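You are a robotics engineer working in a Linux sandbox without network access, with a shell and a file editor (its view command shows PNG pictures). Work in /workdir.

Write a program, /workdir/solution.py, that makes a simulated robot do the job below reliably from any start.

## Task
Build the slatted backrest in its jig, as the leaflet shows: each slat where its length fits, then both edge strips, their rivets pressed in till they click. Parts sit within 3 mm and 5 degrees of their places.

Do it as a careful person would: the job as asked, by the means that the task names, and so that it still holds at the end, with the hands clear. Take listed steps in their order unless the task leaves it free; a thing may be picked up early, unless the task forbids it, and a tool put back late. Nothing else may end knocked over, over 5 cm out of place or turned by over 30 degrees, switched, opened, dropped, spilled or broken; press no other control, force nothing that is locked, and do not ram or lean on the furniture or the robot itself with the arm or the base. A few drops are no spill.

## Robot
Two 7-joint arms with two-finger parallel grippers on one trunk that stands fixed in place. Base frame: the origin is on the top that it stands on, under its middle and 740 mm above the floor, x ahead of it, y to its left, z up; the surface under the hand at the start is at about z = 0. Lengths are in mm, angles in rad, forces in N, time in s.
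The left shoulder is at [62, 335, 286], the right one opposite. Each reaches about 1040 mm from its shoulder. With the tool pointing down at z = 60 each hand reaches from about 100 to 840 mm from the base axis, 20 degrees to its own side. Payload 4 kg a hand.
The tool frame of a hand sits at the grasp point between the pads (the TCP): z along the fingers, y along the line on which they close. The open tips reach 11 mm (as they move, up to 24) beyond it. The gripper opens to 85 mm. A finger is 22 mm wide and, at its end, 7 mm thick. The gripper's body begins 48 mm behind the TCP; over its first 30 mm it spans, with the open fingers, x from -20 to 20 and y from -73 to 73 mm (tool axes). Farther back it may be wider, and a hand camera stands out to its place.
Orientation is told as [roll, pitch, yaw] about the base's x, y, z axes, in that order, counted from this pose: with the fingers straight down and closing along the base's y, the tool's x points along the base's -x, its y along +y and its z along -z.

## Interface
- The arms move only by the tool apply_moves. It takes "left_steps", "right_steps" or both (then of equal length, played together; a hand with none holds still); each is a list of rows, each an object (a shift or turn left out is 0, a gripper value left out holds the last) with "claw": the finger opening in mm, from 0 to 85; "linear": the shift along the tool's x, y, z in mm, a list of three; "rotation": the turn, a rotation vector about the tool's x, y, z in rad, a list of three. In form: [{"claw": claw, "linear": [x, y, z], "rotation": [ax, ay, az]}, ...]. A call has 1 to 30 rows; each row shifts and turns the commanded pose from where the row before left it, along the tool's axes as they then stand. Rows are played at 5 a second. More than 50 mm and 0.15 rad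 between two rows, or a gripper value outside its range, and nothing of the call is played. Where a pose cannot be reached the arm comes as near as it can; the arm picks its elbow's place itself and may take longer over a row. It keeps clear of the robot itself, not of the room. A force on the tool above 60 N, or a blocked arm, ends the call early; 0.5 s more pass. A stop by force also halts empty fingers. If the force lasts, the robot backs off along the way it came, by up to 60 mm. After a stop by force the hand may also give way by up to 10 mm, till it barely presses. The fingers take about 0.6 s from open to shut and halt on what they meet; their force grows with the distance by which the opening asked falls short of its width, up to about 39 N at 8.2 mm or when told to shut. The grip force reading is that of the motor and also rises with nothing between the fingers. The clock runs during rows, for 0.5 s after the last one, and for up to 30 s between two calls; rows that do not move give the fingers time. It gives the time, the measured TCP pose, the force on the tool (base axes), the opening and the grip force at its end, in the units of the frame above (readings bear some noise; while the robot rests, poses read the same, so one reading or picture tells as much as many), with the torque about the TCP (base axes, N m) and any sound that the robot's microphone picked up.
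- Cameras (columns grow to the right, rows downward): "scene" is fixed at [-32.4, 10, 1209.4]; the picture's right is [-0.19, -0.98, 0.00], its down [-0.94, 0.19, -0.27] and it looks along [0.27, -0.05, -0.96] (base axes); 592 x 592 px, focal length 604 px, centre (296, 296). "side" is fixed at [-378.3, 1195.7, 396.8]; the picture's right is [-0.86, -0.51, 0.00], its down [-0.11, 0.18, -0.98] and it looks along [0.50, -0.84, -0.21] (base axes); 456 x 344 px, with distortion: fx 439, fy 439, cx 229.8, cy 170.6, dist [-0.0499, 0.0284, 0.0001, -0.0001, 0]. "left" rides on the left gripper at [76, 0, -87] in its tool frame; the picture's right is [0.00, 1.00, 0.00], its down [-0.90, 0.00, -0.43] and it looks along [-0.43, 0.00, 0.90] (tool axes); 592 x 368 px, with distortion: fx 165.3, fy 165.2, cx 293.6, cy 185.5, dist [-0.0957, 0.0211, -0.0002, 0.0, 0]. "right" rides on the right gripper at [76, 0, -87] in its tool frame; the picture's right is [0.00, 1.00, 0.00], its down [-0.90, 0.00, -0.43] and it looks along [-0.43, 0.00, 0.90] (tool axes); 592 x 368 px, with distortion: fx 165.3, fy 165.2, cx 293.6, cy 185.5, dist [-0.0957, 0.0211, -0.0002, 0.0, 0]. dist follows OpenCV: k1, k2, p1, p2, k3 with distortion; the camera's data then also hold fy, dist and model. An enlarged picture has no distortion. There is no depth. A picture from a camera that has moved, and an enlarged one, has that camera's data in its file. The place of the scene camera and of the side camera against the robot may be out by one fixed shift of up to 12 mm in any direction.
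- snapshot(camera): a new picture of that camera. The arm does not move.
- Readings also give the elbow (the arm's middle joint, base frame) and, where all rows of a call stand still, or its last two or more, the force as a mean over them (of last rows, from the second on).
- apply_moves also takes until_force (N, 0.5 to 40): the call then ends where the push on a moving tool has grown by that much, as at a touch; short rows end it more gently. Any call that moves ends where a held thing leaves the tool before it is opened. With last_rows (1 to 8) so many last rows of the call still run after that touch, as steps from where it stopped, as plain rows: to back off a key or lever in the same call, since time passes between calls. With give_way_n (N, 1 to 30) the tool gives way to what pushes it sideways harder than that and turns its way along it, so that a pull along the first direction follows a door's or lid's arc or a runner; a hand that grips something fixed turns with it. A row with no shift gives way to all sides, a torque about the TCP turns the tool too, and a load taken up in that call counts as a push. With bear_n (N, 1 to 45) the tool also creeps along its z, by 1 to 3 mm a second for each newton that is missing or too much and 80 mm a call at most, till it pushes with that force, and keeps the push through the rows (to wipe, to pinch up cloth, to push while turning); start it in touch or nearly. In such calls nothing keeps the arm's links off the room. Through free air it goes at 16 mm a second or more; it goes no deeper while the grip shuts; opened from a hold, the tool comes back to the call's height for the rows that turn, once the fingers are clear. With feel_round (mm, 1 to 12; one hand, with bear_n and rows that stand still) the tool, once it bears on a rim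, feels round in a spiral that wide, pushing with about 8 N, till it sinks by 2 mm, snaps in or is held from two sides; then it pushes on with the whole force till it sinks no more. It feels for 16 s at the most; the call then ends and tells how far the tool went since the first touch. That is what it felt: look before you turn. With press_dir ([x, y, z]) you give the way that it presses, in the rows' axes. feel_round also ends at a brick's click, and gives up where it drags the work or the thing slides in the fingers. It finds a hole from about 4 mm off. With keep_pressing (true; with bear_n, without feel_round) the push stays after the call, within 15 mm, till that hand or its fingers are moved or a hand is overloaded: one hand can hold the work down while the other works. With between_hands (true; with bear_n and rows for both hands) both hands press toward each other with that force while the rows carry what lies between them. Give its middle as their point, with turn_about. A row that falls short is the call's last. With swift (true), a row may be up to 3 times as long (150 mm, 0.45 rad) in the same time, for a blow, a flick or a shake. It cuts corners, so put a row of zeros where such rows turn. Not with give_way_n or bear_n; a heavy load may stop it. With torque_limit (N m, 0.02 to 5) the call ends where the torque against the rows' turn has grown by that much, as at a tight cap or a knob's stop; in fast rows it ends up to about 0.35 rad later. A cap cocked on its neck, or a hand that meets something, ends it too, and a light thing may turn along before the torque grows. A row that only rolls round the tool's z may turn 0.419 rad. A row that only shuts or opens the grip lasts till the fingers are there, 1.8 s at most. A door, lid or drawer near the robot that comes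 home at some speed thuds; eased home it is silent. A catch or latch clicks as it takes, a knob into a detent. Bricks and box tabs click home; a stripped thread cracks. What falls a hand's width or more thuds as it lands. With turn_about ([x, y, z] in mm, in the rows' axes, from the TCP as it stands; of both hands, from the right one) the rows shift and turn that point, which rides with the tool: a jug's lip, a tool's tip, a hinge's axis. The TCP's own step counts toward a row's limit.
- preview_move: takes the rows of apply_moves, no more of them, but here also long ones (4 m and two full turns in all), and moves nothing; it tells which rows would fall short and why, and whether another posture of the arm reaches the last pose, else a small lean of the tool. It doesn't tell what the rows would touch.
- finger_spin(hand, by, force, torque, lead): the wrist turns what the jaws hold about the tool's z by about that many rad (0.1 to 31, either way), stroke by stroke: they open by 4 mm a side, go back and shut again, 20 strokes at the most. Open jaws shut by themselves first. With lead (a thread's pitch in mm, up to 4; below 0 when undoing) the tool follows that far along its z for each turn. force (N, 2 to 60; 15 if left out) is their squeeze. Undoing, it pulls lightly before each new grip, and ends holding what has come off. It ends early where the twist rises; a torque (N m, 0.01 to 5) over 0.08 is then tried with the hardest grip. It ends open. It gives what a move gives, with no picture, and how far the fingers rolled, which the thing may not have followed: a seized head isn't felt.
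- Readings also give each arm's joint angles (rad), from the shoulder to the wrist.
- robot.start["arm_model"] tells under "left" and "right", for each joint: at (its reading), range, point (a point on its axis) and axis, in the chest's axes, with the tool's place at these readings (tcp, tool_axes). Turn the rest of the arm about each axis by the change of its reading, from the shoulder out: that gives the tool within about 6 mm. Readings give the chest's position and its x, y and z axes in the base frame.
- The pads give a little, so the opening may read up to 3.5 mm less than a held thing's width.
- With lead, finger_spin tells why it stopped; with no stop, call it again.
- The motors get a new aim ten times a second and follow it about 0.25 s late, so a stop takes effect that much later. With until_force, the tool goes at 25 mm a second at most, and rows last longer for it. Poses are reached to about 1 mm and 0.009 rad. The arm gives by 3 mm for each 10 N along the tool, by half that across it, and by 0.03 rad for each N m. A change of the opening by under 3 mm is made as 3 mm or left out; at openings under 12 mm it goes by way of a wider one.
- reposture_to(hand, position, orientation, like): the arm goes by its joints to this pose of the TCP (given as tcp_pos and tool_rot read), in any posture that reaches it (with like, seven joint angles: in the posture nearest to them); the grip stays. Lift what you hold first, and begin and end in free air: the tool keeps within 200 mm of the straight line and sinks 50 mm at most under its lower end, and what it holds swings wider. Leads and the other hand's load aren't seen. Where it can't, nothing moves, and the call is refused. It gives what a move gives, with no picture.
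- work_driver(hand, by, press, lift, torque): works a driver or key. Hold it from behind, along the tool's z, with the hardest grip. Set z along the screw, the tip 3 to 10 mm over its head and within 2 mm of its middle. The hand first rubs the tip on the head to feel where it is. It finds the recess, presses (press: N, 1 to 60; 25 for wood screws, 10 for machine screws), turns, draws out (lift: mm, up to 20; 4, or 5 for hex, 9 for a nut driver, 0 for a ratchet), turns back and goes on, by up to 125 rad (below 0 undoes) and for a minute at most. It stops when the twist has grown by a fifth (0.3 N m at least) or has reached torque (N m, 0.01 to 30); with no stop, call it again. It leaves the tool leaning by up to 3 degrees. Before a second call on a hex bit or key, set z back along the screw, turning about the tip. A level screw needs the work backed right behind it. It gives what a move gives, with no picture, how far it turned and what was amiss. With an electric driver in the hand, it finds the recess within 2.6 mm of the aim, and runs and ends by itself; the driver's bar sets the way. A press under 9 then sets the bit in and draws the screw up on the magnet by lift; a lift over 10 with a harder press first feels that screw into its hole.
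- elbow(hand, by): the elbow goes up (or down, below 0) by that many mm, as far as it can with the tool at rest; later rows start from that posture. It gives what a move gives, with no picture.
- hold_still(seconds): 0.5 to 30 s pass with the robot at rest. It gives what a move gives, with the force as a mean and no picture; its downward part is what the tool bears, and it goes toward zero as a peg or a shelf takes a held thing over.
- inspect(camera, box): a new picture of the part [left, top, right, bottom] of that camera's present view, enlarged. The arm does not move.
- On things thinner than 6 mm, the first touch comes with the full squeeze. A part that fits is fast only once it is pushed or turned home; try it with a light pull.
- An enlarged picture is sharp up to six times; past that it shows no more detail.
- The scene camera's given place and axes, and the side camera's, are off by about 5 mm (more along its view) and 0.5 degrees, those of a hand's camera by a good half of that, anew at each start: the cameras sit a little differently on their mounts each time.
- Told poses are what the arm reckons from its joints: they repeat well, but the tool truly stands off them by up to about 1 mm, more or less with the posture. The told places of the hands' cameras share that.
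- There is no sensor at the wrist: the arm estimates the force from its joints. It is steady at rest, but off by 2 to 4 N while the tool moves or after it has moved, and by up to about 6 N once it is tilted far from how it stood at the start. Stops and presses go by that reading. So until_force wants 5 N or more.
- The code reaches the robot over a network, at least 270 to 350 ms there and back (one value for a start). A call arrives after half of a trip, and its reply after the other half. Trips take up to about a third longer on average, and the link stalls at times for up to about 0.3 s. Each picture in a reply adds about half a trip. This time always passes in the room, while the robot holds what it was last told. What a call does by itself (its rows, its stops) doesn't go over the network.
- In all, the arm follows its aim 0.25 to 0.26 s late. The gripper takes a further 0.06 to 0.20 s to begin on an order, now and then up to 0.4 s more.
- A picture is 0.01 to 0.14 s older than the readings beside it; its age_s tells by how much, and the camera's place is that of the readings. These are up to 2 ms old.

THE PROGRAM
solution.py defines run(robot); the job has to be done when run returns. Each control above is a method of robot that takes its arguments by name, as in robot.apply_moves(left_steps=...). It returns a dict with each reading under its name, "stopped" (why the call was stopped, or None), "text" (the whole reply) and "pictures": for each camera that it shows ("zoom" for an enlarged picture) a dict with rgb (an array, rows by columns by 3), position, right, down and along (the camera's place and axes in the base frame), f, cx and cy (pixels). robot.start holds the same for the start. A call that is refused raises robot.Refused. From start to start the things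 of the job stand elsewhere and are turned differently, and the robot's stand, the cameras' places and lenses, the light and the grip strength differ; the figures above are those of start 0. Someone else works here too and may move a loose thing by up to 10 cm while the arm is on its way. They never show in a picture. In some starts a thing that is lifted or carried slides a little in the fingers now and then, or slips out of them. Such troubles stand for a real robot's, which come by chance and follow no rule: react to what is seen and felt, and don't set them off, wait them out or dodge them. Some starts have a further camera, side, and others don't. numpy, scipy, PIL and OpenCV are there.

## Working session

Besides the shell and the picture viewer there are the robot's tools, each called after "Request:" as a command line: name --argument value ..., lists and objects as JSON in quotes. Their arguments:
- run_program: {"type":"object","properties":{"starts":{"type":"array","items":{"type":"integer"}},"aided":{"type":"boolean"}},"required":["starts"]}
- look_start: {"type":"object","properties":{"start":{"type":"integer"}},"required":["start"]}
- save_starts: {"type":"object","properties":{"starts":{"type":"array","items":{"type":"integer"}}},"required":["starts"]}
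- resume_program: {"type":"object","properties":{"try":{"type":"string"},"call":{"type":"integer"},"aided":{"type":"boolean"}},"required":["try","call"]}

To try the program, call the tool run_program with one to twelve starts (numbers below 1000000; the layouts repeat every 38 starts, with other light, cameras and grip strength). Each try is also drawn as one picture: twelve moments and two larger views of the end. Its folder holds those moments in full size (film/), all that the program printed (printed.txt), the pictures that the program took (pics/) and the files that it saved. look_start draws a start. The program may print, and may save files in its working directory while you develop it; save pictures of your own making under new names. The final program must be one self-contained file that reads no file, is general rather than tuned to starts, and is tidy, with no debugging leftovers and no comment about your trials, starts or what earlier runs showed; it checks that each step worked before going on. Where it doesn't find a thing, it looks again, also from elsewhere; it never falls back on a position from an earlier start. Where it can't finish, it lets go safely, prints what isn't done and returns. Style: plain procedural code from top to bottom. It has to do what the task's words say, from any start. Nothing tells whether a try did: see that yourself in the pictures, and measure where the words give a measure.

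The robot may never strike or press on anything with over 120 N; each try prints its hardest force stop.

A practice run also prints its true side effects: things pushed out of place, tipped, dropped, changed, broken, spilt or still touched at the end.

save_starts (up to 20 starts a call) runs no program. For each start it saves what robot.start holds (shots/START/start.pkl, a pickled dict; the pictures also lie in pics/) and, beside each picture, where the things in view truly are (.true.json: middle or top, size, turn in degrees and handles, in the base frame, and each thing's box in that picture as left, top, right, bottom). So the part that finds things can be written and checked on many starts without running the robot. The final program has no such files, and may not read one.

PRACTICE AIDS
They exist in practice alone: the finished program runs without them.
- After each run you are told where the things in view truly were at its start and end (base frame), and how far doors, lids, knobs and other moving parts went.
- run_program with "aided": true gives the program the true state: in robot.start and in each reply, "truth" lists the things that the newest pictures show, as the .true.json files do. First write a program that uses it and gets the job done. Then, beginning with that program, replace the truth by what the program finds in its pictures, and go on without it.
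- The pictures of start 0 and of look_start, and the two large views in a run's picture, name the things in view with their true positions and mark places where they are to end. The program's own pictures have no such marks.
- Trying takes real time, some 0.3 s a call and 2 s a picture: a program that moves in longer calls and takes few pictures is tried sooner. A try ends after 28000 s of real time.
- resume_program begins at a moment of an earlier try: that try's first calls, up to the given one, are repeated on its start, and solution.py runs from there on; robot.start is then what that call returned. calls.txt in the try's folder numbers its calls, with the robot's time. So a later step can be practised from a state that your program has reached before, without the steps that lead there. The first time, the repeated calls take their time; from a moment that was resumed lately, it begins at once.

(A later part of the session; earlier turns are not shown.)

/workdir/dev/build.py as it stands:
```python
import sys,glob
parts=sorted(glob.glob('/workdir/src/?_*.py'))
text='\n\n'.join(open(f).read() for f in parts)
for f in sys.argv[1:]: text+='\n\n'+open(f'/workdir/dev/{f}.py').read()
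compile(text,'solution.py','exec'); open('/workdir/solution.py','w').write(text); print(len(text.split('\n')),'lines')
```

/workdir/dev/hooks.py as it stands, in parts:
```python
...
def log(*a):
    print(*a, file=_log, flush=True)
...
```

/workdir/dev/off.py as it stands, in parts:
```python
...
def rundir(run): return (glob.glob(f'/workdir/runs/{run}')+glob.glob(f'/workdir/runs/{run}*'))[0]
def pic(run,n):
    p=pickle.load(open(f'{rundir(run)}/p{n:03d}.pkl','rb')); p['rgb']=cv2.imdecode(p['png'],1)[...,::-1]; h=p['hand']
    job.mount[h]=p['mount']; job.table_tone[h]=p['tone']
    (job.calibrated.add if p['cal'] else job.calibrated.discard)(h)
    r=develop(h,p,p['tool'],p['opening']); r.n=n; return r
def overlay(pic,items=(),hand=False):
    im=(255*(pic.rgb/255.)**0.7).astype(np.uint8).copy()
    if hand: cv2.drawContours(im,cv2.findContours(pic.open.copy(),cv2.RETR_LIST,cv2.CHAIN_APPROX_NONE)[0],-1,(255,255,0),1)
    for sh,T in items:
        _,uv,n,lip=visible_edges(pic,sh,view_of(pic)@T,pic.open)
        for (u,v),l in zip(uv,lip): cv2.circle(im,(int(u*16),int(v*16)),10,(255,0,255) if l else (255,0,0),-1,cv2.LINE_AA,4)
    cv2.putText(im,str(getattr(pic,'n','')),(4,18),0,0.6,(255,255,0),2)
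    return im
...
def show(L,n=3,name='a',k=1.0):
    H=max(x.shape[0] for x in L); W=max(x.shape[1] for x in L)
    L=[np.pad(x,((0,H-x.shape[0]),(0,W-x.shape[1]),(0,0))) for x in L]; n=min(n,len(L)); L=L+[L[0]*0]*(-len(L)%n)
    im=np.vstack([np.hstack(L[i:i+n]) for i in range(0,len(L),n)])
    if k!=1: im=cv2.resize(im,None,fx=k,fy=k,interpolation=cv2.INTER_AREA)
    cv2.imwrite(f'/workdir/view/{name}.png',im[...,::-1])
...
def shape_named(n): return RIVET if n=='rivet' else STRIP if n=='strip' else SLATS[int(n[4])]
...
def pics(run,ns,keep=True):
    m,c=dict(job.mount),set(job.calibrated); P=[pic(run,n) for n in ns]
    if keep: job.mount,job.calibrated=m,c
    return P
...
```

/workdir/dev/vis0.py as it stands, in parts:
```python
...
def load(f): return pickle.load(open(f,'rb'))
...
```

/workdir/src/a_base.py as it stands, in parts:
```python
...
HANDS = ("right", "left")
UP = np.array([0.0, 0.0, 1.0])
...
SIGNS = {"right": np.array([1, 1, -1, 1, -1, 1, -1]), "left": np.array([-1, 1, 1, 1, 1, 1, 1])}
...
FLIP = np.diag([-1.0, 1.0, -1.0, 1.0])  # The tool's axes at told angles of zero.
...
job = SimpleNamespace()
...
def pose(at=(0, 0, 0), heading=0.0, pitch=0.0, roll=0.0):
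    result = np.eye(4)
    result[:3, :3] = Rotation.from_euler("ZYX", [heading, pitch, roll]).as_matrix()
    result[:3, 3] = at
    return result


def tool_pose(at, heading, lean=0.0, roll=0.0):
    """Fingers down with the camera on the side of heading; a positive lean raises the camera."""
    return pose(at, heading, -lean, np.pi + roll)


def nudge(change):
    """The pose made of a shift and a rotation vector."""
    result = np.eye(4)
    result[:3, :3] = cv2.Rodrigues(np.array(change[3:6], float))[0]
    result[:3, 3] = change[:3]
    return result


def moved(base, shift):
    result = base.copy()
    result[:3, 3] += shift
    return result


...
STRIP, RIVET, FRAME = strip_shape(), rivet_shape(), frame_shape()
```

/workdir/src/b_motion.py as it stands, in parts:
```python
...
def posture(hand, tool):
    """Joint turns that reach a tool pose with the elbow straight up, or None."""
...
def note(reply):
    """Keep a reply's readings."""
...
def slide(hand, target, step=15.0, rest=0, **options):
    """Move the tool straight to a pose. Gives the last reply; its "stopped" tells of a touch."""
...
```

```bash
cd /workdir && grep -v '  part ' runs/019_start0/log.txt | cut -c1-200 | sed -n 18,75p
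```

```text
    fit slat0 pics [16, 17] [ 355.22 -290.38    1.39    0.1    -0.03   -0.21] moved [-0.29 -0.61  0.98 -0.01  0.15 -0.27] 1.00/1.00
took slat0 right cost 0.2/0.2 [ 367.37 -289.78   45.37    0.11   -0.18 -179.95] open 33 width 20.0 38.8 t 131.4
    fit slat0 pics [18, 19] [444.2  -15.23  39.49  89.9    0.18  -0.  ] moved [ 0.89  0.1   0.26 -0.09  0.41 -0.  ] 0.99/1.00
    fit frame pics [18, 19] [360.36 -15.61  24.5    0.14   0.01  -0.  ] moved [-0.1   0.4   0.37  0.02  0.01 -0.  ] 0.89/0.00
   misfit [ 0.64 22.88] [ 0.17  0.16 22.51 -0.24  0.18 -0.01]
    fit slat0 pics [20, 21] [443.74 -15.23  27.43  90.22  -0.18  -0.28] moved [-0.03  0.11  0.46  0.03 -0.19 -0.28] 0.97/1.00
    fit frame pics [20, 21] [360.3  -15.53  24.34   0.15   0.01  -0.  ] moved [-0.16  0.48  0.21  0.03  0.01 -0.  ] 0.93/0.00
   misfit [ 0.71 10.97] [ 0.08  0.57 10.6   0.07 -0.18 -0.29]
    fit slat0 pics [22, 23] [444.32 -16.24  27.1   90.34   0.26   0.49] moved [-0.09 -0.12 -0.19  0.12  0.15  0.19] 1.00/1.00
    fit frame pics [22, 23] [360.47 -15.51  24.48   0.17   0.01  -0.  ] moved [ 0.01  0.5   0.35  0.05  0.01 -0.  ] 0.94/0.00
   misfit [ 0.98 10.65] [-0.98  0.16 10.14  0.18  0.26  0.48]
    fit slat0 pics [24, 25] [445.01 -15.17  26.82  90.33   0.22  -0.1 ] moved [ 0.16  0.26  0.1  -0.01 -0.15 -0.13] 1.00/1.00
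    fit frame pics [24, 25] [360.19 -15.55  24.43   0.16   0.01  -0.  ] moved [-0.27  0.46  0.3   0.05  0.01 -0.  ] 0.92/0.00
   misfit [ 1.14 10.35] [ 0.14 -0.81  9.9   0.17  0.22 -0.1 ]
   reply 156.9 ["stopped in row 12 (right hand): the force on the tool changed by as much as was asked; the commanded pose now lies on the row's line, as far along as the tool got"]
   touch True [445.1  -4.1  61.9] [-0.2 -0.1  0.9]
    fit slat0 pics [26, 27] [444.64 -15.07  17.36  90.36  -0.12   0.01] moved [-0.12  0.08 -0.21 -0.02 -0.06  0.11] 1.00/1.00
    fit frame pics [26, 27] [360.55 -15.51  24.45   0.25   0.    -0.01] moved [ 0.09  0.5   0.32  0.13  0.   -0.01] 0.93/0.00
   misfit [0.32 0.67] [ 0.08 -0.1   0.41  0.11 -0.13  0.01]
    fit slat0 pics [28, 29] [444.78 -15.1   17.78  90.35  -0.04   0.01] moved [-0.03 -0.14  0.43 -0.02  0.09 -0.01] 0.99/1.00
    fit frame pics [28, 29] [360.58 -15.59  24.59   0.22   0.     0.  ] moved [0.12 0.42 0.46 0.1  0.   0.  ] 0.93/0.00
   misfit [0.46 0.76] [ 0.17 -0.2   0.7   0.13 -0.03  0.  ]
== slat 2 pic 30 call 75 t 160.8
    fit slat1 pics [30, 31] [363.36 321.45   1.12   1.66   0.14   0.16] moved [ 0.21 -1.04  0.28  0.05  0.11 -0.79] 1.00/1.00
took slat1 left cost 0.2/0.2 [ 375.17  322.08   45.76    1.62    0.04 -179.05] open 33 width 20.0 38.8 t 176.4
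    fit slat1 pics [32, 33] [417.08 -16.87  38.78  89.91  -0.35  -1.42] moved [-0.85 -0.48 -0.26 -0.08 -0.12 -1.42] 0.98/1.00
    fit frame pics [32, 33] [361.27 -14.75  25.05   0.02   0.01  -0.12] moved [ 0.81  1.26  0.92 -0.1   0.01 -0.12] 0.86/0.00
   misfit [ 2.16 22.2 ] [-2.16  0.2  21.23 -0.11 -0.46 -1.44]
    fit slat1 pics [34, 35] [417.96 -14.82  28.05  89.84   0.11  -0.06] moved [-0.24 -0.39  0.35  0.06 -0.06 -0.01] 1.00/1.00
    fit frame pics [34, 35] [362.14 -14.93  24.47   0.24  -0.01   0.01] moved [ 1.68  1.08  0.34  0.13 -0.01  0.01] 0.80/0.00
   misfit [ 1.01 11.33] [-0.12  0.18 11.08 -0.4   0.12 -0.05]
    fit slat1 pics [36, 37] [418.83 -14.64  27.52  90.35   0.11   0.02] moved [ 0.28  0.15 -0.43 -0.01 -0.01  0.08] 1.00/1.00
    fit frame pics [36, 37] [361.73 -15.96  24.     0.18  -0.    -0.  ] moved [ 1.27  0.05 -0.14  0.06 -0.   -0.  ] 0.30/0.00
   misfit [ 1.46 11.24] [ 1.14 -1.1  11.02  0.17  0.1   0.02]
    fit slat1 pics [38, 39] [416.86 -15.84  24.73  90.4   -0.26   1.43] moved [ 0.26  0.42 -2.68  0.05 -0.31  1.35] 0.99/1.00
    fit frame pics [38, 39] [361.86 -14.73  24.52   0.02   0.01   0.01] moved [ 1.4   1.28  0.38 -0.1   0.01  0.01] 0.91/0.00
   misfit [1.79 8.25] [-1.14  1.    7.73  0.38 -0.25  1.42]
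   reply 209.8 ["stopped in row 13 (left hand): the force on the tool changed by as much as was asked; the commanded pose now lies on the row's line, as far along as the tool got"]
   touch True [417.7  -1.5  64.8] [ 1.2 -1.3  1.6]
    fit slat1 pics [40, 41] [417.91 -14.    17.08  89.96  -0.01   0.12] moved [ 0.47  0.19  0.09  0.01 -0.03  0.18] 0.98/1.00
    fit frame pics [40, 41] [361.97 -15.88  23.96   0.28  -0.01  -0.01] moved [ 1.5   0.13 -0.17  0.16 -0.01 -0.01] 0.38/0.00
   misfit [1.61 0.64] [ 1.6   0.05  0.61 -0.32 -0.01  0.14]
    fit slat1 pics [42, 43] [417.78 -13.93  17.16  89.97   0.18  -0.14] moved [ 0.08  0.13  0.08  0.    0.19 -0.26] 0.96/1.00
    fit frame pics [42, 43] [362.1  -15.74  23.91   0.37  -0.01  -0.01] moved [ 1.64  0.26 -0.22  0.25 -0.01 -0.01] 0.28/0.00
   misfit [1.46 1.09] [ 1.46  0.31  0.74 -0.4   0.17 -0.12]
== slat 3 pic 44 call 115 t 214.2
    fit slat2 pics [44, 45] [ 330.18 -401.03    1.5   179.79   -0.02    0.51] moved [-0.52 -0.12 -1.54  0.04  0.01 -1.01] 0.99/1.00
took slat2 right cost 0.2/0.3 [ 341.69 -399.97   47.93   -0.25    0.04  178.48] open 33 width 20.0 39.0 t 229.8
  plan right [array([ 310., -100.,  115.,  -47.,    0.,  180.]), array([388., -28.,  84., -90.,   0., 180.])] 0.1
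    fit slat2 pics [46, 47] [388.43 -17.18  39.06  90.33  -0.06  -0.82] moved [-1.28  0.54  0.06  0.09 -0.06 -0.93] 0.99/1.00
    fit frame pics [46, 47] [359.8  -16.07  24.07   0.24   0.02   0.  ] moved [-0.66 -0.06 -0.06  0.12  0.02  0.  ] 1.00/0.00
   misfit [ 1.24 22.63] [-1.24 -0.61 22.51  0.09 -0.06 -0.84]
    fit slat2 pics [48, 49] [388.17 -16.17  26.77  90.27   0.36  -0.28] moved [ 0.41 -0.77  0.39 -0.   -0.09 -0.15] 1.00/1.00
    fit frame pics [48, 49] [360.08 -16.15  23.95   0.23   0.01   0.  ] moved [-0.38 -0.14 -0.18  0.11  0.01  0.  ] 1.00/0.00
   misfit [ 0.17 11.12] [-0.14 -0.09 10.32  0.04  0.37 -0.29]
   reply 259.2 ["stopped in row 8 (right hand): the force on the tool changed by as much as was asked; the commanded pose now lies on the row's line, as far along as the tool got"]
   touch True [388.5 -26.9  67.4] [ 0.5 -0.3  1.9]
    fit slat2 pics [50, 51] [387.36 -17.01  21.95  89.73   1.75   0.31] moved [-0.62  0.48 -0.88 -0.08  1.1   0.19] 0.99/1.00
```

View /workdir/runs/019_start0/film.png

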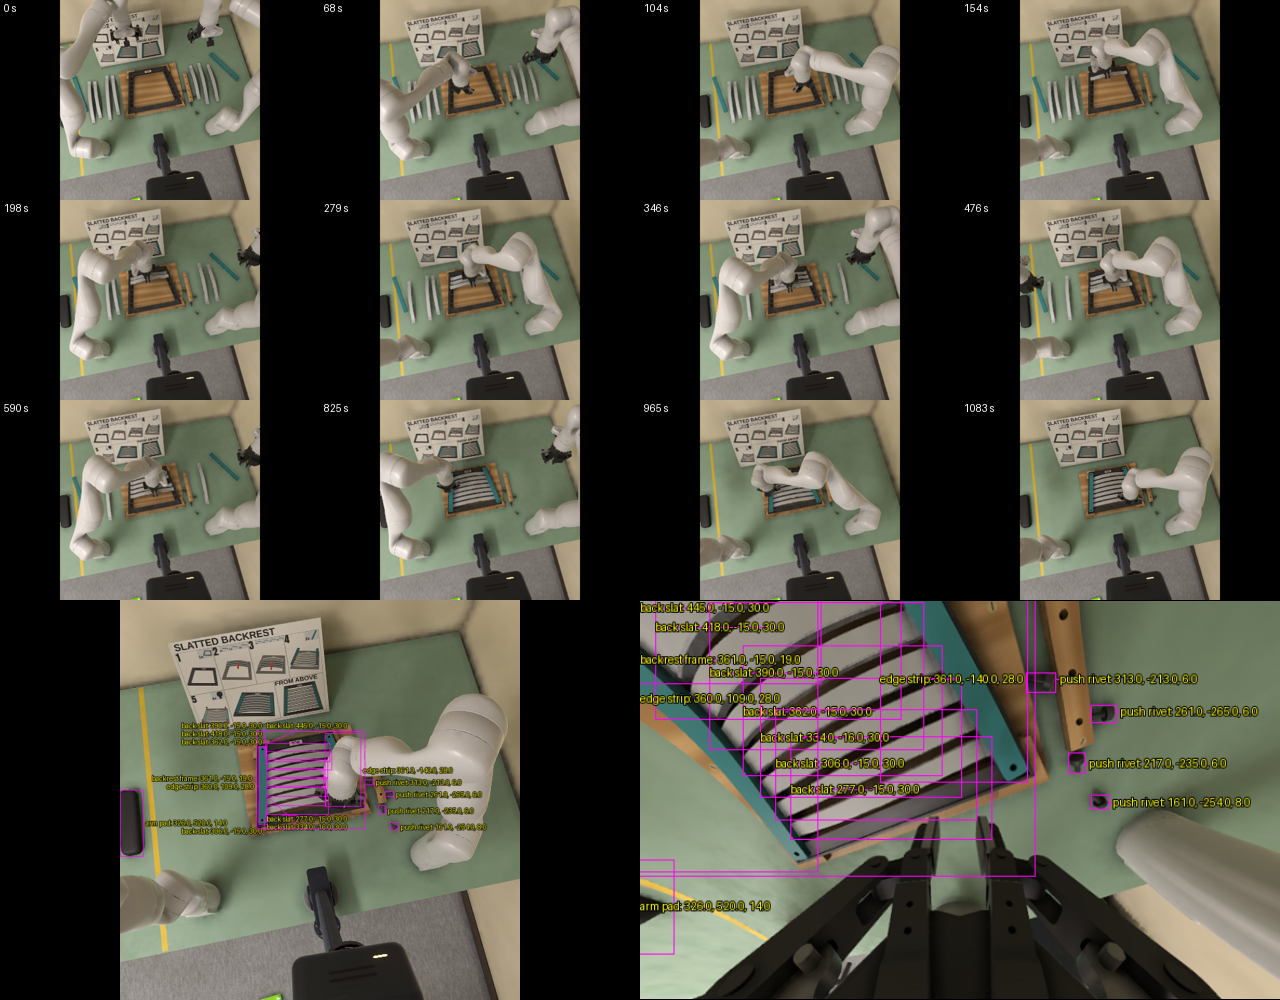

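```bash
cd /workdir && grep -v '  part \|    fit \|misfit\|touch \|as much as was asked' runs/019_start0/log.txt | cut -c1-230 | sed -n 17,90p
```

```text
== slat 1 pic 16 call 36 t 111.5
took slat0 right cost 0.2/0.2 [ 367.37 -289.78   45.37    0.11   -0.18 -179.95] open 33 width 20.0 38.8 t 131.4
== slat 2 pic 30 call 75 t 160.8
took slat1 left cost 0.2/0.2 [ 375.17  322.08   45.76    1.62    0.04 -179.05] open 33 width 20.0 38.8 t 176.4
== slat 3 pic 44 call 115 t 214.2
took slat2 right cost 0.2/0.3 [ 341.69 -399.97   47.93   -0.25    0.04  178.48] open 33 width 20.0 39.0 t 229.8
  plan right [array([ 310., -100.,  115.,  -47.,    0.,  180.]), array([388., -28.,  84., -90.,   0., 180.])] 0.1
== slat 4 pic 68 call 178 t 292.5
took slat3 left cost 0.2/0.2 [382.81 210.61  45.17   0.38  -0.22 179.17] open 33 width 20.0 39.1 t 315.5
!!!! slat 4 the part does not go into its seat pic 112 t 415.1
  plan left [array([318.,  -1., 115.,  38.,   0., 180.]), array([ 165.,  -20.,   85.,  -90.,   -3., -180.])] 0.1
set down left cost 3.1/3.1 [ 165.    -20.     45.22  -90.     -2.86 -180.  ] open 0 [165.02  -9.01   2.48 -89.92   0.22  -0.08] cpu 0.9 t 434.9
== slat 4 pic 112 call 298 t 434.9
 look left pic 112 [ 236.     19.9   190.9  -157.48   -0.17  179.89] [-1.    0.26 -0.06  1.97  0.02  0.92  1.68] cpu 0.2 t 440.3
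 look left pic 113 [ 158.     74.    190.4  -179.71   -0.11 -179.89] [-1.21  0.08  0.01  2.2  -0.    0.86  1.94] cpu 0.2 t 442.8
examined slat3 [166.05  -8.53   1.01 -90.03  -0.06   0.32] 0.92/0.96 cpu 0.5
took slat3 right cost 0.2/0.2 [165.8    3.52  45.89  89.97   0.06 179.68] open 33 width 20.0 38.9 t 465.0
  plan right [array([239., -41., 115., -32.,   0., 180.]), array([360., -28.,  84., -90.,   0., 180.])] 0.1
== slat 5 pic 124 call 333 t 491.7
took slat4 left cost 0.2/0.2 [368.69 361.78  45.52  -0.06  -0.21 178.23] open 33 width 20.0 39.0 t 506.9
  plan left [array([373., 198., 115., -36.,   0., 180.]), array([332., -28.,  84., -90.,   0., 180.])] 0.1
== slat 6 pic 160 call 426 t 593.8
took slat5 right cost 0.2/0.2 [ 349.75 -340.65   48.08   -2.57    0.09  179.43] open 33 width 20.0 39.0 t 612.6
  plan right [array([274., -66., 115., -39.,   0., 180.]), array([304., -28.,  84., -90.,   0., 180.])] 0.1
== slat 7 pic 174 call 467 t 647.0
took slat6 right cost 0.2/0.2 [351.7  255.31  44.97 176.63   0.14 179.95] open 33 width 20.0 38.4 t 675.8
  plan right [array([276.,  -4., 109.,  90.,   0., 180.]), array([276.,  -4.,  84.,  90.,   0., 180.])] 0.1
== strip 1 pic 188 call 508 t 707.7
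   reply 722.6 ['stops so far: 1, the hardest at 60 N', 'stopped in row 1 (right hand): the force on the tool passed its limit at 60 N (the readings are from after the stop); the commanded pose is now the measured one']
!! take Setback: the fingers found nothing pic 190 t 722.6
!!!! strip 1 the fingers found nothing pic 190 t 722.6
   reply 724.1 ['stops so far: 1, the hardest at 60 N']
== strip 1 pic 190 call 518 t 724.1
   reply 727.5 ['stops so far: 1, the hardest at 60 N']
 look right pic 190 [ 345.9  -501.    313.4     0.21    0.    180.  ] [-0.46  0.07 -0.09  1.77  0.01  1.3  -0.55] cpu 0.2 t 727.5
   reply 730.2 ['stops so far: 1, the hardest at 60 N']
 look right pic 191 [ 223.5  -402.6   313.     22.61   -0.23  180.  ] [-0.44 -0.31  0.01  2.09  0.    1.36 -0.83] cpu 0.2 t 730.2
   reply 732.7 ['stops so far: 1, the hardest at 60 N']
   reply 742.2 ['stops so far: 1, the hardest at 60 N']
   reply 744.4 ['stops so far: 1, the hardest at 60 N']
   reply 745.4 ['stops so far: 1, the hardest at 60 N']
   reply 746.4 ['stops so far: 1, the hardest at 60 N']
   reply 748.9 ['stops so far: 1, the hardest at 60 N']
   reply 750.3 ['stops so far: 1, the hardest at 60 N']
   reply 751.8 ['stops so far: 1, the hardest at 60 N']
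took strip right cost 0.2/0.2 [ 411.16 -509.07   28.44 -149.08   -0.19  179.45] open 37 width 23.6 39.0 t 751.8
   reply 757.8 ['stops so far: 1, the hardest at 60 N']
   reply 759.9 ['stops so far: 1, the hardest at 60 N']
   reply 760.9 ['stops so far: 1, the hardest at 60 N']
   reply 762.0 ['stops so far: 1, the hardest at 60 N']
   reply 763.2 ['stops so far: 1, the hardest at 60 N']
   reply 765.3 ['stops so far: 1, the hardest at 60 N']
   reply 766.4 ['stops so far: 1, the hardest at 60 N']
   reply 767.4 ['stops so far: 1, the hardest at 60 N']
   reply 772.6 ['stops so far: 1, the hardest at 60 N']
   reply 774.0 ['stops so far: 1, the hardest at 60 N']
== strip 2 pic 202 call 551 t 774.0
   reply 776.5 ['stops so far: 1, the hardest at 60 N']
  plan left [array([314., 405., 340.,  16.,   0., 180.]), array([431., 429.,  63.,  12.,  -0., 178.])] 0.4
   reply 779.9 ['stops so far: 1, the hardest at 60 N']
   reply 783.3 ['stops so far: 1, the hardest at 60 N']
   reply 785.4 ['stops so far: 1, the hardest at 60 N']
   reply 786.5 ['stops so far: 1, the hardest at 60 N']
   reply 787.5 ['stops so far: 1, the hardest at 60 N']
   reply 790.0 ['stops so far: 1, the hardest at 60 N']
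   reply 791.4 ['stops so far: 1, the hardest at 60 N']
   reply 792.9 ['stops so far: 1, the hardest at 60 N']
took strip left cost 0.4/0.4 [431.08 429.44  28.23  12.14  -0.03 178.15] open 32 width 23.6 39.1 t 792.9
   reply 796.7 ['stops so far: 1, the hardest at 60 N']
   reply 800.0 ['stops so far: 1, the hardest at 60 N']
   reply 802.2 ['stops so far: 1, the hardest at 60 N']
   reply 803.2 ['stops so far: 1, the hardest at 60 N']
   reply 804.2 ['stops so far: 1, the hardest at 60 N']
   reply 805.5 ['stops so far: 1, the hardest at 60 N']
```

```bash
cd /workdir && grep -v 'stops so far: 1, the hardest at 60 N.\]' runs/019_start0/log.txt | cut -c1-170 > /tmp/l.txt; grep -n '  part' /tmp/l.txt | sed -n 14,30p; awk '/== strip 1 pic 188/,/== strip 1 pic 190/' /tmp/l.txt;  awk '/== strip 2 pic 202/,0' /tmp/l.txt | grep -v '  part\|as was asked' | head -90
```

```text
22:  part rivet [ 607.47 -144.87    6.95   75.31    0.      0.  ] 0.0 0.0
23:  part rivet [ 587.3  -100.86    6.95   89.1     0.      0.  ] 0.0 0.0
32:  part slat5 [ 337.67 -340.55    3.23  177.43   -0.09    0.57] 0.78 0.95
33:  part slat6 [363.79 254.63   0.13 176.63   0.14  -0.05] 0.78 0.97
34:  part slat3 [370.98 209.88   0.24   0.38  -0.22  -0.83] 0.79 0.97
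35:  part slat0 [ 355.51 -289.76    0.41    0.11   -0.18    0.05] 0.87 0.97
36:  part slat2 [ 329.66 -401.11    3.05  179.75   -0.04    1.52] 0.8 0.95
37:  part slat4 [356.85 360.41   0.61 179.94   0.21   1.77] 0.79 0.97
38:  part slat1 [363.12 322.49   0.86   1.62   0.04   0.95] 0.81 0.97
39:  part strip [419.55 426.03  -0.02  12.14  -0.03  -1.85] 0.79 1.0
40:  part strip [ 421.8  -501.28    3.62   30.83    0.47   -1.5 ] 1.0 1.0
41:  part rivet [ 310.42 -222.01    6.95   91.82    0.      0.  ] 0.0 0.0
42:  part rivet [ 256.72 -261.09   16.16    3.67    0.      0.  ] 0.0 0.0
43:  part rivet [ 215.85 -233.46    6.95    0.24    0.      0.  ] 0.0 0.0
44:  part rivet [ 151.12 -260.      6.95   14.58    0.      0.  ] 0.0 0.0
45:  part rivet [ 607.7  -140.42    6.95   75.39    0.      0.  ] 0.0 0.0
46:  part rivet [587.42 -96.01   6.95  89.13   0.     0.  ] 0.0 0.0
== strip 1 pic 188 call 508 t 707.7
    fit strip pics [188, 189] [ 422.81 -502.08    1.3    30.89    0.5    -1.44] moved [ 0.48 -1.14 -2.35  0.06  0.04  0.05] 1.00/1.00
   reply 722.6 ['stops so far: 1, the hardest at 60 N', 'stopped in row 1 (right hand): the force on the tool passed its limit at 60 N (the readings are from after the st
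!! take Setback: the fingers found nothing pic 190 t 722.6
!!!! strip 1 the fingers found nothing pic 190 t 722.6
== strip 1 pic 190 call 518 t 724.1
== strip 2 pic 202 call 551 t 774.0
  plan left [array([314., 405., 340.,  16.,   0., 180.]), array([431., 429.,  63.,  12.,  -0., 178.])] 0.4
    fit strip pics [202, 203] [419.27 425.8    0.7   12.16   0.29  -1.54] moved [-0.32 -0.19  0.71  0.03  0.32  0.31] 1.00/1.00
took strip left cost 0.4/0.4 [431.08 429.44  28.23  12.14  -0.03 178.15] open 32 width 23.6 39.1 t 792.9
    fit strip pics [204, 205] [360.6  110.12  37.99  -9.8   -0.07  -0.3 ] moved [ 0.48  1.06 -0.95 -0.2  -0.07 -0.02] 1.00/1.00
    fit frame pics [204, 205] [361.11 -14.96  24.26   0.63  -0.01   0.  ] moved [ 0.65  1.04  0.13  0.52 -0.01  0.  ] 0.61/0.00
   misfit [ 1.72 13.85] [ 0.84  0.23 13.72 -0.77 -0.06 -0.31]
    fit strip pics [206, 207] [359.66 109.83  29.84  -8.75  -0.09   0.36] moved [-0.08  0.04 -0.28 -0.04 -0.14  0.15] 1.00/1.00
    fit frame pics [206, 207] [360.7  -13.72  24.24   0.1    0.     0.  ] moved [ 0.24  2.29  0.11 -0.02  0.    0.  ] 0.55/0.00
   misfit [3.18 5.8 ] [-0.57 -1.57  5.6   0.82 -0.09  0.35]
    fit strip pics [208, 209] [360.84 111.62  30.66  -9.26   0.44   0.54] moved [ 0.23 -0.22  0.33  0.    0.07  0.18] 1.00/1.00
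    fit frame pics [208, 209] [360.19 -16.01  24.08   0.13   0.    -0.  ] moved [-0.27 -0.   -0.05  0.01  0.   -0.  ] 0.03/0.00
   misfit [3.2  7.52] [0.49 2.74 6.58 0.27 0.44 0.54]
    fit strip pics [210, 211] [360.87 108.84  29.27  -9.77  -0.13   0.12] moved [-0.32  0.37  0.03  0.07  0.01  0.09] 1.00/1.00
    fit frame pics [210, 211] [359.89 -13.73  24.11   0.11   0.01   0.  ] moved [-0.57  2.28 -0.02 -0.    0.01  0.  ] 0.52/0.00
   misfit [2.89 5.44] [ 1.61 -2.19  5.16 -0.22 -0.13  0.11]
   touch True [371.7 108.   52.6] [ 0.8 -0.2  0.6]
    fit strip pics [212, 213] [360.69 111.27  23.47  -9.83  -0.13   0.4 ] moved [0.28 0.18 0.   0.06 0.   0.11] 1.00/1.00
    fit frame pics [212, 213] [358.95 -13.47  23.92   0.11   0.01   0.01] moved [-1.51  2.55 -0.21 -0.01  0.01  0.01] 0.96/0.00
   misfit [2.08 0.76] [ 2.    0.07 -0.47 -0.27 -0.13  0.4 ]
    fit strip pics [214, 215] [360.18 111.36  29.88  -9.85  -0.08   0.59] moved [ 0.21 -0.69 -0.38 -0.02  0.04  0.19] 1.00/1.00
    fit frame pics [214, 215] [360.72 -14.12  24.22   0.09   0.     0.  ] moved [ 0.27  1.89  0.09 -0.03  0.    0.  ] 0.56/0.00
   misfit [1.35 5.83] [-1.31  0.27  5.65 -0.27 -0.08  0.59]
    fit strip pics [216, 217] [361.49 110.81  30.98  -9.44  -0.06  -0.25] moved [ 0.06  0.47  0.42 -0.06  0.14 -0.04] 1.00/1.00
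    fit frame pics [216, 217] [358.98 -15.95  23.88   0.06   0.01   0.01] moved [-1.48  0.07 -0.25 -0.06  0.01  0.01] 0.69/0.00
   misfit [2.1  7.23] [ 1.42  2.02  7.08  0.16 -0.07 -0.25]
    fit strip pics [218, 219] [359.39 108.49  30.71  -9.72  -0.11  -0.13] moved [-0.56  0.01 -0.09  0.07 -0.17  0.12] 1.00/1.00
    fit frame pics [218, 219] [360.22 -14.04  24.14   0.11   0.     0.  ] moved [-0.24  1.97  0.01 -0.01  0.    0.  ] 0.55/0.00
   misfit [2.82 6.81] [-1.05 -2.68  6.56 -0.16 -0.12 -0.13]
   touch True [373.  107.8  52.5] [ 0.2 -0.7  1.1]
    fit strip pics [220, 221] [361.51 110.51  23.68  -9.65   0.     0.02] moved [ 0.   -0.05  0.34  0.07 -0.06  0.03] 1.00/1.00
    fit frame pics [220, 221] [360.83 -13.85  24.25   0.08   0.     0.  ] moved [ 0.37  2.16  0.12 -0.04  0.    0.  ] 0.58/0.00
   misfit [0.88 0.58] [ 0.95 -0.49 -0.57 -0.06  0.    0.02]
    fit strip pics [222, 223] [361.09 110.81  23.14  -9.62  -0.15   0.03] moved [-0.46  0.22 -0.55  0.03 -0.15  0.01] 1.00/1.00
    fit frame pics [222, 223] [358.74 -16.93  23.85   0.05   0.01   0.  ] moved [-1.72 -0.91 -0.28 -0.07  0.01  0.  ] 1.00/0.00
   misfit [2.75 1.05] [ 1.97  3.11 -0.72 -0.01 -0.16  0.03]
!!!! strip 2 the part does not lie in its seat pic 224 t 843.4
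== strip 2 pic 224 call 611 t 843.4
  plan left [array([324., 358., 340.,  31.,   0., 180.]), array([247., 517., 340.,  45.,   0., 180.])] 0.2
 look right pic 224 [ 389.7    40.8   200.1   112.39    0.11 -179.83] [ 0.82  0.54  0.04  1.49 -0.02  1.12 -1.1 ] cpu 0.5 t 855.5
 look right pic 225 [ 478.7    35.    199.5    89.87    0.11 -179.66] [ 0.7   0.67  0.02  1.25 -0.01  1.23 -0.84] cpu 0.2 t 858.0
examined strip [359.32 108.89  24.99  -9.38  -0.15  -2.09] 1.00/1.00 cpu 0.7
    fit strip pics [226, 227] [359.5  109.12  23.7   -9.43  -0.08  -2.04] moved [ 0.14  0.3  -1.29 -0.05  0.08  0.04] 1.00/1.00
took strip right cost 1.6/3.1 [355.88 110.56  54.6   -9.07  -8.74 177.89] open 37 width 23.6 38.3 t 875.9
    fit strip pics [228, 229] [359.86 108.64  41.73  -9.5    0.36   0.24] moved [ 0.21  0.18 -1.03  0.22  0.36  0.24] 1.00/1.00
    fit frame pics [228, 229] [361.26 -16.03  24.31   0.27  -0.    -0.02] moved [ 0.8  -0.02  0.18  0.16 -0.   -0.02] 1.00/0.00
   misfit [ 0.84 18.24] [-0.74 -0.47 17.45 -0.11  0.37  0.26]
    fit strip pics [230, 231] [360.66 108.68  30.03  -9.74  -0.21   0.24] moved [-0.22 -0.33 -0.53 -0.35 -0.06  0.05] 1.00/1.00
    fit frame pics [230, 231] [361.41 -15.97  24.37   0.28  -0.    -0.03] moved [ 0.95  0.04  0.24  0.16 -0.   -0.03] 1.00/0.00
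   misfit [1.1  6.16] [-0.09 -0.37  5.73 -0.35 -0.2   0.26]
    fit strip pics [232, 233] [361.44 108.59  30.99  -9.79  -0.13  -0.27] moved [-0.05 -0.13 -0.64 -0.09  0.08  0.  ] 1.00/1.00
    fit frame pics [232, 233] [361.31 -15.68  24.34   0.3   -0.    -0.02] moved [ 0.85  0.33  0.21  0.18 -0.   -0.02] 1.00/0.00
   misfit [1.64 6.97] [ 0.89 -0.6   6.7  -0.43 -0.13 -0.25]
    fit strip pics [234, 235] [360.5  109.42  30.47  -9.25   0.17   0.23] moved [ 0.43  0.11 -0.27  0.06 -0.33 -0.06] 1.00/1.00
    fit frame pics [234, 235] [361.34 -15.84  24.35   0.31  -0.    -0.03] moved [ 0.88  0.17  0.22  0.19 -0.   -0.03] 1.00/0.00
   misfit [0.49 6.56] [-0.21  0.23  6.18  0.11  0.18  0.26]
   touch False [357.1 110.5  54.3] [ 0.8 -0.6  5.2]
    fit strip pics [236, 237] [361.32 109.5   22.12  -9.34  -0.52   0.2 ] moved [ 0.32 -0.09 -0.06 -0.08 -0.46  0.08] 1.00/1.00
    fit frame pics [236, 237] [361.42 -15.8   24.38   0.27  -0.01  -0.02] moved [ 0.96  0.21  0.25  0.15 -0.01 -0.02] 1.00/0.00
   misfit [0.5  3.32] [ 0.43  0.38 -2.21  0.05 -0.51  0.22]
    fit strip pics [238, 239] [360.39 108.9   25.55  -9.73  -0.84   0.14] moved [-0.34  0.26  0.15  0.08 -0.54 -0.06] 1.00/1.00
    fit frame pics [238, 239] [361.54 -16.06  24.41   0.28  -0.    -0.03] moved [ 1.08 -0.05  0.27  0.16 -0.   -0.03] 1.00/0.00
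   misfit [1.59 3.  ] [-1.42 -0.28  1.21 -0.34 -0.83  0.17]
    fit strip pics [240, 241] [361.14 108.92  30.04  -9.31  -0.15  -0.18] moved [-0.33 -0.17 -0.46  0.    0.   -0.04] 1.00/1.00
    fit frame pics [240, 241] [361.34 -15.81  24.34   0.29  -0.    -0.02] moved [ 0.88  0.19  0.21  0.17 -0.   -0.02] 1.00/0.00
   misfit [0.49 6.06] [-0.42 -0.35  5.75  0.06 -0.14 -0.16]
   touch False [359.6 110.1  54. ] [-0.3 -0.7  3. ]
    fit strip pics [242, 243] [363.39 109.07  21.63  -9.64  -1.05  -0.12] moved [ 0.64 -0.06  0.16  0.05 -0.67 -0.05] 1.00/1.00
    fit frame pics [242, 243] [361.73 -16.08  24.44   0.28  -0.01  -0.02] moved [ 1.27 -0.07  0.31  0.16 -0.01 -0.02] 1.00/0.00
   misfit [2.39 5.  ] [ 2.22  0.52 -2.77 -0.26 -1.04 -0.1 ]
    fit strip pics [244, 245] [363.15 109.28  26.45  -9.72  -0.93  -0.27] moved [-0.2  -0.08 -0.36  0.05 -0.11 -0.04] 1.00/1.00
    fit frame pics [244, 245] [361.42 -15.9   24.36   0.27  -0.    -0.02] moved [ 0.96  0.1   0.23  0.15 -0.   -0.02] 1.00/0.00
   misfit [2.46 4.13] [ 2.41 -0.33  2.15 -0.33 -0.92 -0.25]
    fit strip pics [246, 247] [360.83 109.97  30.5   -9.66   0.03  -0.12] moved [-0.06 -0.16  0.2  -0.13 -0.01 -0.07] 0.98/1.00
    fit frame pics [246, 247] [361.35 -15.84  24.34   0.26  -0.    -0.02] moved [ 0.89  0.16  0.21  0.14 -0.   -0.02] 1.00/0.00
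   misfit [0.62 6.3 ] [ 0.07 -0.08  6.21 -0.25  0.04 -0.1 ]
    fit strip pics [248, 249] [361.17 110.7   31.    -9.58   0.53  -0.15] moved [ 0.2  -0.34  0.71  0.13  0.5  -0.02] 1.00/1.00
    fit frame pics [248, 249] [361.57 -15.88  24.39   0.3   -0.01   0.  ] moved [ 1.1   0.13  0.26  0.18 -0.01  0.  ] 1.00/0.00
   misfit [1.14 7.77] [ 0.16  0.72  6.61 -0.22  0.54 -0.15]
   touch True [357.8 111.9  58. ] [0.1 0.2 0.5]
    fit strip pics [250, 251] [361.26 111.13  26.01  -9.43  -0.66  -0.03] moved [-0.07  0.54 -0.14  0.   -0.39 -0.17] 1.00/1.00
    fit frame pics [250, 251] [361.42 -15.67  24.37   0.27  -0.    -0.02] moved [ 0.96  0.34  0.24  0.15 -0.   -0.02] 1.00/0.00
   misfit [1.87 3.09] [ 0.14  1.85  1.68 -0.04 -0.65 -0.01]
    fit strip pics [252, 253] [360.96 110.14  33.09  -9.47  -0.29  -0.11] moved [-0.03  0.27  0.28 -0.03  0.37  0.04] 1.00/1.00
    fit frame pics [252, 253] [361.52 -15.9   24.38   0.27  -0.01  -0.02] moved [ 1.05  0.11  0.25  0.16 -0.01 -0.02] 1.00/0.00
   misfit [1.22 9.34] [ 0.76  1.18  8.74 -0.09 -0.28 -0.09]
    fit strip pics [254, 255] [359.18 108.48  30.92  -9.45  -0.26   0.02] moved [-0.12  0.01  0.07  0.01 -0.49  0.01] 1.00/1.00
    fit frame pics [254, 255] [361.4  -16.01  24.36   0.27  -0.01  -0.02] moved [ 0.94 -0.    0.23  0.16 -0.01 -0.02] 1.00/0.00
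   misfit [0.75 7.14] [-0.64 -0.62  6.61 -0.06 -0.25  0.04]
    fit strip pics [256, 257] [359.11 108.29  30.57  -9.51  -0.3    0.01] moved [ 0.04 -0.09 -0.16 -0.06 -0.04 -0.01] 1.00/1.00
```

```bash
cd /workdir && cat > dev/x3.py <<'EOF'
def run(robot):
    job.robot=robot; job.arm={h:SimpleNamespace(load=None) for h in HANDS}; job.clicks=0; note(robot.start)
    rng=np.random.default_rng(0)
    for h,T in (('right',tool_pose((360,-28,160),-np.pi/2)),('right',tool_pose((250,-170,160),-1.2,-0.5))):
        a=job.arm[h]
        note(robot.reposture_to(hand=h,position=T[:3,3].tolist(),like=(SIGNS[h]*posture(h,T)).tolist(),orientation=Rotation.from_matrix((T@FLIP)[:3,:3]).as_euler('xyz').tolist())); a.aim=T
        def err(s):
            log(s,a.tool[:3,3]-a.aim[:3,3],1000*Rotation.from_matrix(a.tool[:3,:3]@a.aim[:3,:3].T).as_rotvec())
        err('reposture'); slide(h,a.aim,rest=3); err('rest')
        for k in range(8): slide(h,moved(a.aim,[0.3,0,0])); err('x+0.3')
        slide(h,a.aim,rest=3); err('rest')
        for k in range(6): slide(h,a.aim@pose(heading=0.002)); err('yaw+2')
        for k in range(5):
            g=moved(a.aim,np.r_[rng.normal(0,0.6,2),0])@nudge(np.r_[0,0,0,rng.normal(0,0.003,3)])
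            slide(h,moved(g,4*UP)); err('up4'); slide(h,g); err('  down4')
        for k in range(4):
            g=moved(a.aim,np.r_[rng.normal(0,0.6,2),0])@nudge(np.r_[0,0,0,rng.normal(0,0.003,3)])
            slide(h,moved(g,6*UP)); err('up6'); slide(h,g,1.2,until_force=6); err('  slow')
        slide(h,a.aim,rest=3); err('rest')
EOF
python dev/build.py hooks x3; cat > dev/f.py <<'EOF'
exec(open('/workdir/dev/off.py').read())
# python dev/f.py RUN pics... : draws the last logged fits on the pictures
run=sys.argv[1]; ns=[]
for a in sys.argv[2:]: ns+=list(range(int(a.split('-')[0]),int(a.split('-')[-1])+1))
F=pickle.load(open(rundir(run)+'/fits.pkl','rb')); L=[]
for n in ns:
    last={}
    for ps,name,g,T,sh,e in F:
        if n in ps: last[name]=T
    L.append(overlay(pic(run,n),[(FRAME if k=='frame' else shape_named(k),T) for k,T in last.items()]))
show(L,2 if len(ns)<=4 else 3,k=1 if len(ns)<=6 else 0.8)
EOF
python dev/f.py 019_start0 36 37 208 209 222 223
```

```text
1735 lines
```

Request:
run_program --starts '[0]'

```text
start 0: the program ran to its end; ended at 104 s after 72 calls; force stops 0; side effects: none; picture: runs/020_start0/film.png
truly, at the start (base frame, mm): back slat middle [370.0, 209.0, 14.0], turned 0.0 degrees; back slat middle [363.0, 254.0, 14.0], turned -3.0 degrees; back slat middle [362.0, 321.0, 14.0], turned 2.0 degrees; back slat middle [356.0, 360.0, 14.0], turned 0.0 degrees; back slat middle [356.0, -290.0, 14.0], turned 0.0 degrees; back slat middle [339.0, -340.0, 14.0], turned -3.0 degrees; back slat middle [331.0, -401.0, 14.0], turned 0.0 degrees; edge strip middle [419.0, 425.0, 4.0], turned -78.0 degrees; edge strip middle [423.0, -502.0, 4.0], turned 121.0 degrees; push rivet middle [161.0, -254.0, 8.0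], turned 143.0 degrees; push rivet middle [261.0, -265.0, 6.0], turned 45.0 degrees; push rivet middle [313.0, -213.0, 6.0], turned -47.0 degrees; push rivet middle [217.0, -235.0, 6.0], turned 130.0 degrees; leaflet middle [668.0, 67.0, 133.0], turned -90.0 degrees; backrest frame middle [361.0, -15.0, 19.0], turned -90.0 degrees
truly, at the end (base frame, mm): back slat middle [370.0, 209.0, 14.0], turned 0.0 degrees; back slat middle [363.0, 254.0, 14.0], turned -3.0 degrees; back slat middle [362.0, 321.0, 14.0], turned 2.0 degrees; back slat middle [356.0, 360.0, 14.0], turned 0.0 degrees; back slat middle [356.0, -290.0, 14.0], turned 0.0 degrees; back slat middle [339.0, -340.0, 14.0], turned -3.0 degrees; back slat middle [331.0, -401.0, 14.0], turned 0.0 degrees; edge strip middle [419.0, 425.0, 4.0], turned -78.0 degrees; edge strip middle [423.0, -502.0, 4.0], turned 121.0 degrees; push rivet middle [161.0, -254.0, 8.0], turned 143.0 degrees; push rivet middle [261.0, -265.0, 6.0], turned 45.0 degrees; push rivet middle [313.0, -213.0, 6.0], turned -47.0 degrees; push rivet middle [217.0, -235.0, 6.0], turned 130.0 degrees; backrest frame middle [361.0, -15.0, 19.0], turned -90.0 degrees; leaflet middle [668.0, 67.0, 133.0], turned -90.0 degrees
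```

```bash
cd /workdir && cat runs/020_start0/log.txt
```

```text
reposture [ 0.  -0.1 -0.1] [-4.01  1.99  5.2 ]
rest [ 0.  -0.2 -0.1] [-4.01  1.99  5.2 ]
x+0.3 [-0.3 -0.1 -0.1] [-4.01  1.99  5.2 ]
x+0.3 [-0.6 -0.1 -0.1] [-4.01  1.99  5.2 ]
x+0.3 [ 0.4 -0.3  0.3] [-4.01  1.99  5.2 ]
x+0.3 [-0.1 -0.2  0.2] [-4.01  1.99  5.2 ]
x+0.3 [-0.4 -0.2  0.2] [-4.01  1.99  5.2 ]
x+0.3 [-0.7 -0.2  0.2] [-4.01  1.99  5.2 ]
x+0.3 [ 0.3 -0.5  0.1] [-4.01  1.99  5.2 ]
x+0.3 [-0.1 -0.5  0.1] [-4.01  1.99  5.2 ]
rest [-0.1 -0.5  0.1] [-4.01  1.99  5.2 ]
yaw+2 [0.2 0.  0. ] [-2.99  2.01 -1.8 ]
yaw+2 [0.1 0.  0. ] [-2.99  2.01  0.2 ]
yaw+2 [0.1 0.  0. ] [-2.99  2.01  2.2 ]
yaw+2 [0.1 0.  0. ] [-2.99  2.02  4.2 ]
yaw+2 [0.1 0.  0. ] [-2.99  2.02  6.2 ]
yaw+2 [ 0.2  0.1 -0.1] [-2.98  2.04  0.2 ]
up4 [0.02 0.18 0.2 ] [-2.64  3.95 -1.41]
  down4 [0.12 0.48 0.6 ] [-2.64  3.95 -1.41]
up4 [ 0.41 -0.3   0.6 ] [ 1.2  -2.24 -0.21]
  down4 [-0.19 -0.8  -0.5 ] [ 0.22 -0.24 -0.21]
up4 [ 0.08 -0.03  0.5 ] [ 0.57 -0.2  -3.95]
  down4 [0.38 0.17 0.  ] [ 0.57 -0.2  -3.95]
up4 [0.02 0.2  0.2 ] [ 1.8  -1.17 -0.82]
  down4 [-0.28  0.2  -0.3 ] [ 1.81 -0.17 -0.82]
up4 [-0.    0.18 -0.3 ] [ 2.85 -3.18  1.88]
  down4 [ 0.2  -0.12 -0.1 ] [ 2.85 -3.18  1.88]
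up6 [-0.26  0.02 -0.5 ] [ 1.46 -5.93  2.54]
  slow [ 0.04 -0.28 -0.1 ] [ 1.47 -4.93  2.54]
up6 [-0.35  0.25  0.2 ] [-1.85  1.62  3.18]
  slow [0.35 0.05 0.  ] [-1.84  3.62  3.18]
up6 [-0.37  0.44  0.5 ] [ 0.54  1.21 -3.36]
  slow [ 0.03 -0.16 -0.3 ] [ 0.57  3.21 -1.36]
up6 [-0.11 -0.17 -0.2 ] [-0.15 -1.74 -0.57]
  slow [0.09 0.13 0.5 ] [-0.15 -1.74 -0.57]
rest [0.19 0.13 0.7 ] [-0.15 -1.74 -0.57]
reposture [-0.2  0.  -0.1] [ 0.93  0.36 -0.59]
rest [ 0.   0.1 -0.1] [ 0.61  1.18 -0.11]
x+0.3 [-0.3  0.1 -0.1] [ 0.61  1.18 -0.11]
x+0.3 [0.1 0.2 0.1] [ 0.93  0.36 -0.59]
x+0.3 [-0.2  0.2  0.1] [ 0.93  0.36 -0.59]
x+0.3 [-0.5  0.2  0.1] [ 0.93  0.36 -0.59]
x+0.3 [ 0.5 -0.5  0.3] [ 0.93  0.36 -0.59]
x+0.3 [ 0.2 -0.5  0.3] [ 0.61  1.18 -0.11]
x+0.3 [-0.2 -0.5  0.3] [ 0.61  1.18 -0.11]
x+0.3 [ 0.4 -0.6  0.1] [ 0.93  0.36 -0.59]
rest [ 0.3 -0.5  0.1] [ 0.93  0.36 -0.59]
yaw+2 [ 0.3 -0.5  0.1] [ 1.28 -0.53  1.16]
yaw+2 [ 0.3 -0.5  0.1] [ 1.63 -1.43  2.92]
yaw+2 [ 0.3 -0.5  0. ] [ 1.66 -1.5   5.15]
yaw+2 [ 0.2 -0.6  0. ] [ 1.69 -1.59 -1.61]
yaw+2 [ 0.3 -0.6  0. ] [ 2.65 -4.12 -0.82]
yaw+2 [ 0.3 -0.6  0. ] [ 2.38 -3.38  1.9 ]
up4 [0.89 0.23 0.6 ] [-3.05  0.94 -1.42]
  down4 [0.69 0.03 0.  ] [-1.78  3.28  0.53]
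up4 [ 0.67 -0.25  0.4 ] [-1.84  3.33 -3.84]
  down4 [ 0.17 -0.25  0.  ] [-0.58  5.67 -2.88]
up4 [ 0.14 -0.51  0.3 ] [-1.19 -2.87  0.67]
  down4 [ 0.04 -0.41 -0.1 ] [-1.81 -1.22  1.62]
up4 [0.4  0.49 0.1 ] [-4.04  0.46  6.01]
  down4 [ 0.1  -0.71  0.1 ] [-2.79  2.81  4.96]
up4 [ 0.55 -0.76  0.3 ] [ 3.57 -2.73  0.43]
  down4 [-0.15 -0.36  0.1 ] [ 2.32 -2.27  0.91]
up6 [ 0.02 -0.07  0.4 ] [ 1.1  -1.74 -1.4 ]
  slow [0.52 0.03 0.1 ] [ 1.1  -1.74 -1.4 ]
up6 [ 0.11 -0.07  0.4 ] [ 1.29 -2.1   5.22]
  slow [ 0.61 -0.17 -0.3 ] [ 1.29 -2.1   5.22]
up6 [-0.1   0.11  0.  ] [-2.02 -2.41  1.27]
  slow [0.3  0.11 0.1 ] [-2.02 -2.41  1.27]
up6 [ 0.72 -0.44 -0.1 ] [-5.51 -2.62 -0.46]
  slow [ 0.52 -0.34  0.  ] [-6.12 -0.97  0.5 ]
rest [ 0.62 -0.24  0.1 ] [-5.51 -2.62 -0.46]
```

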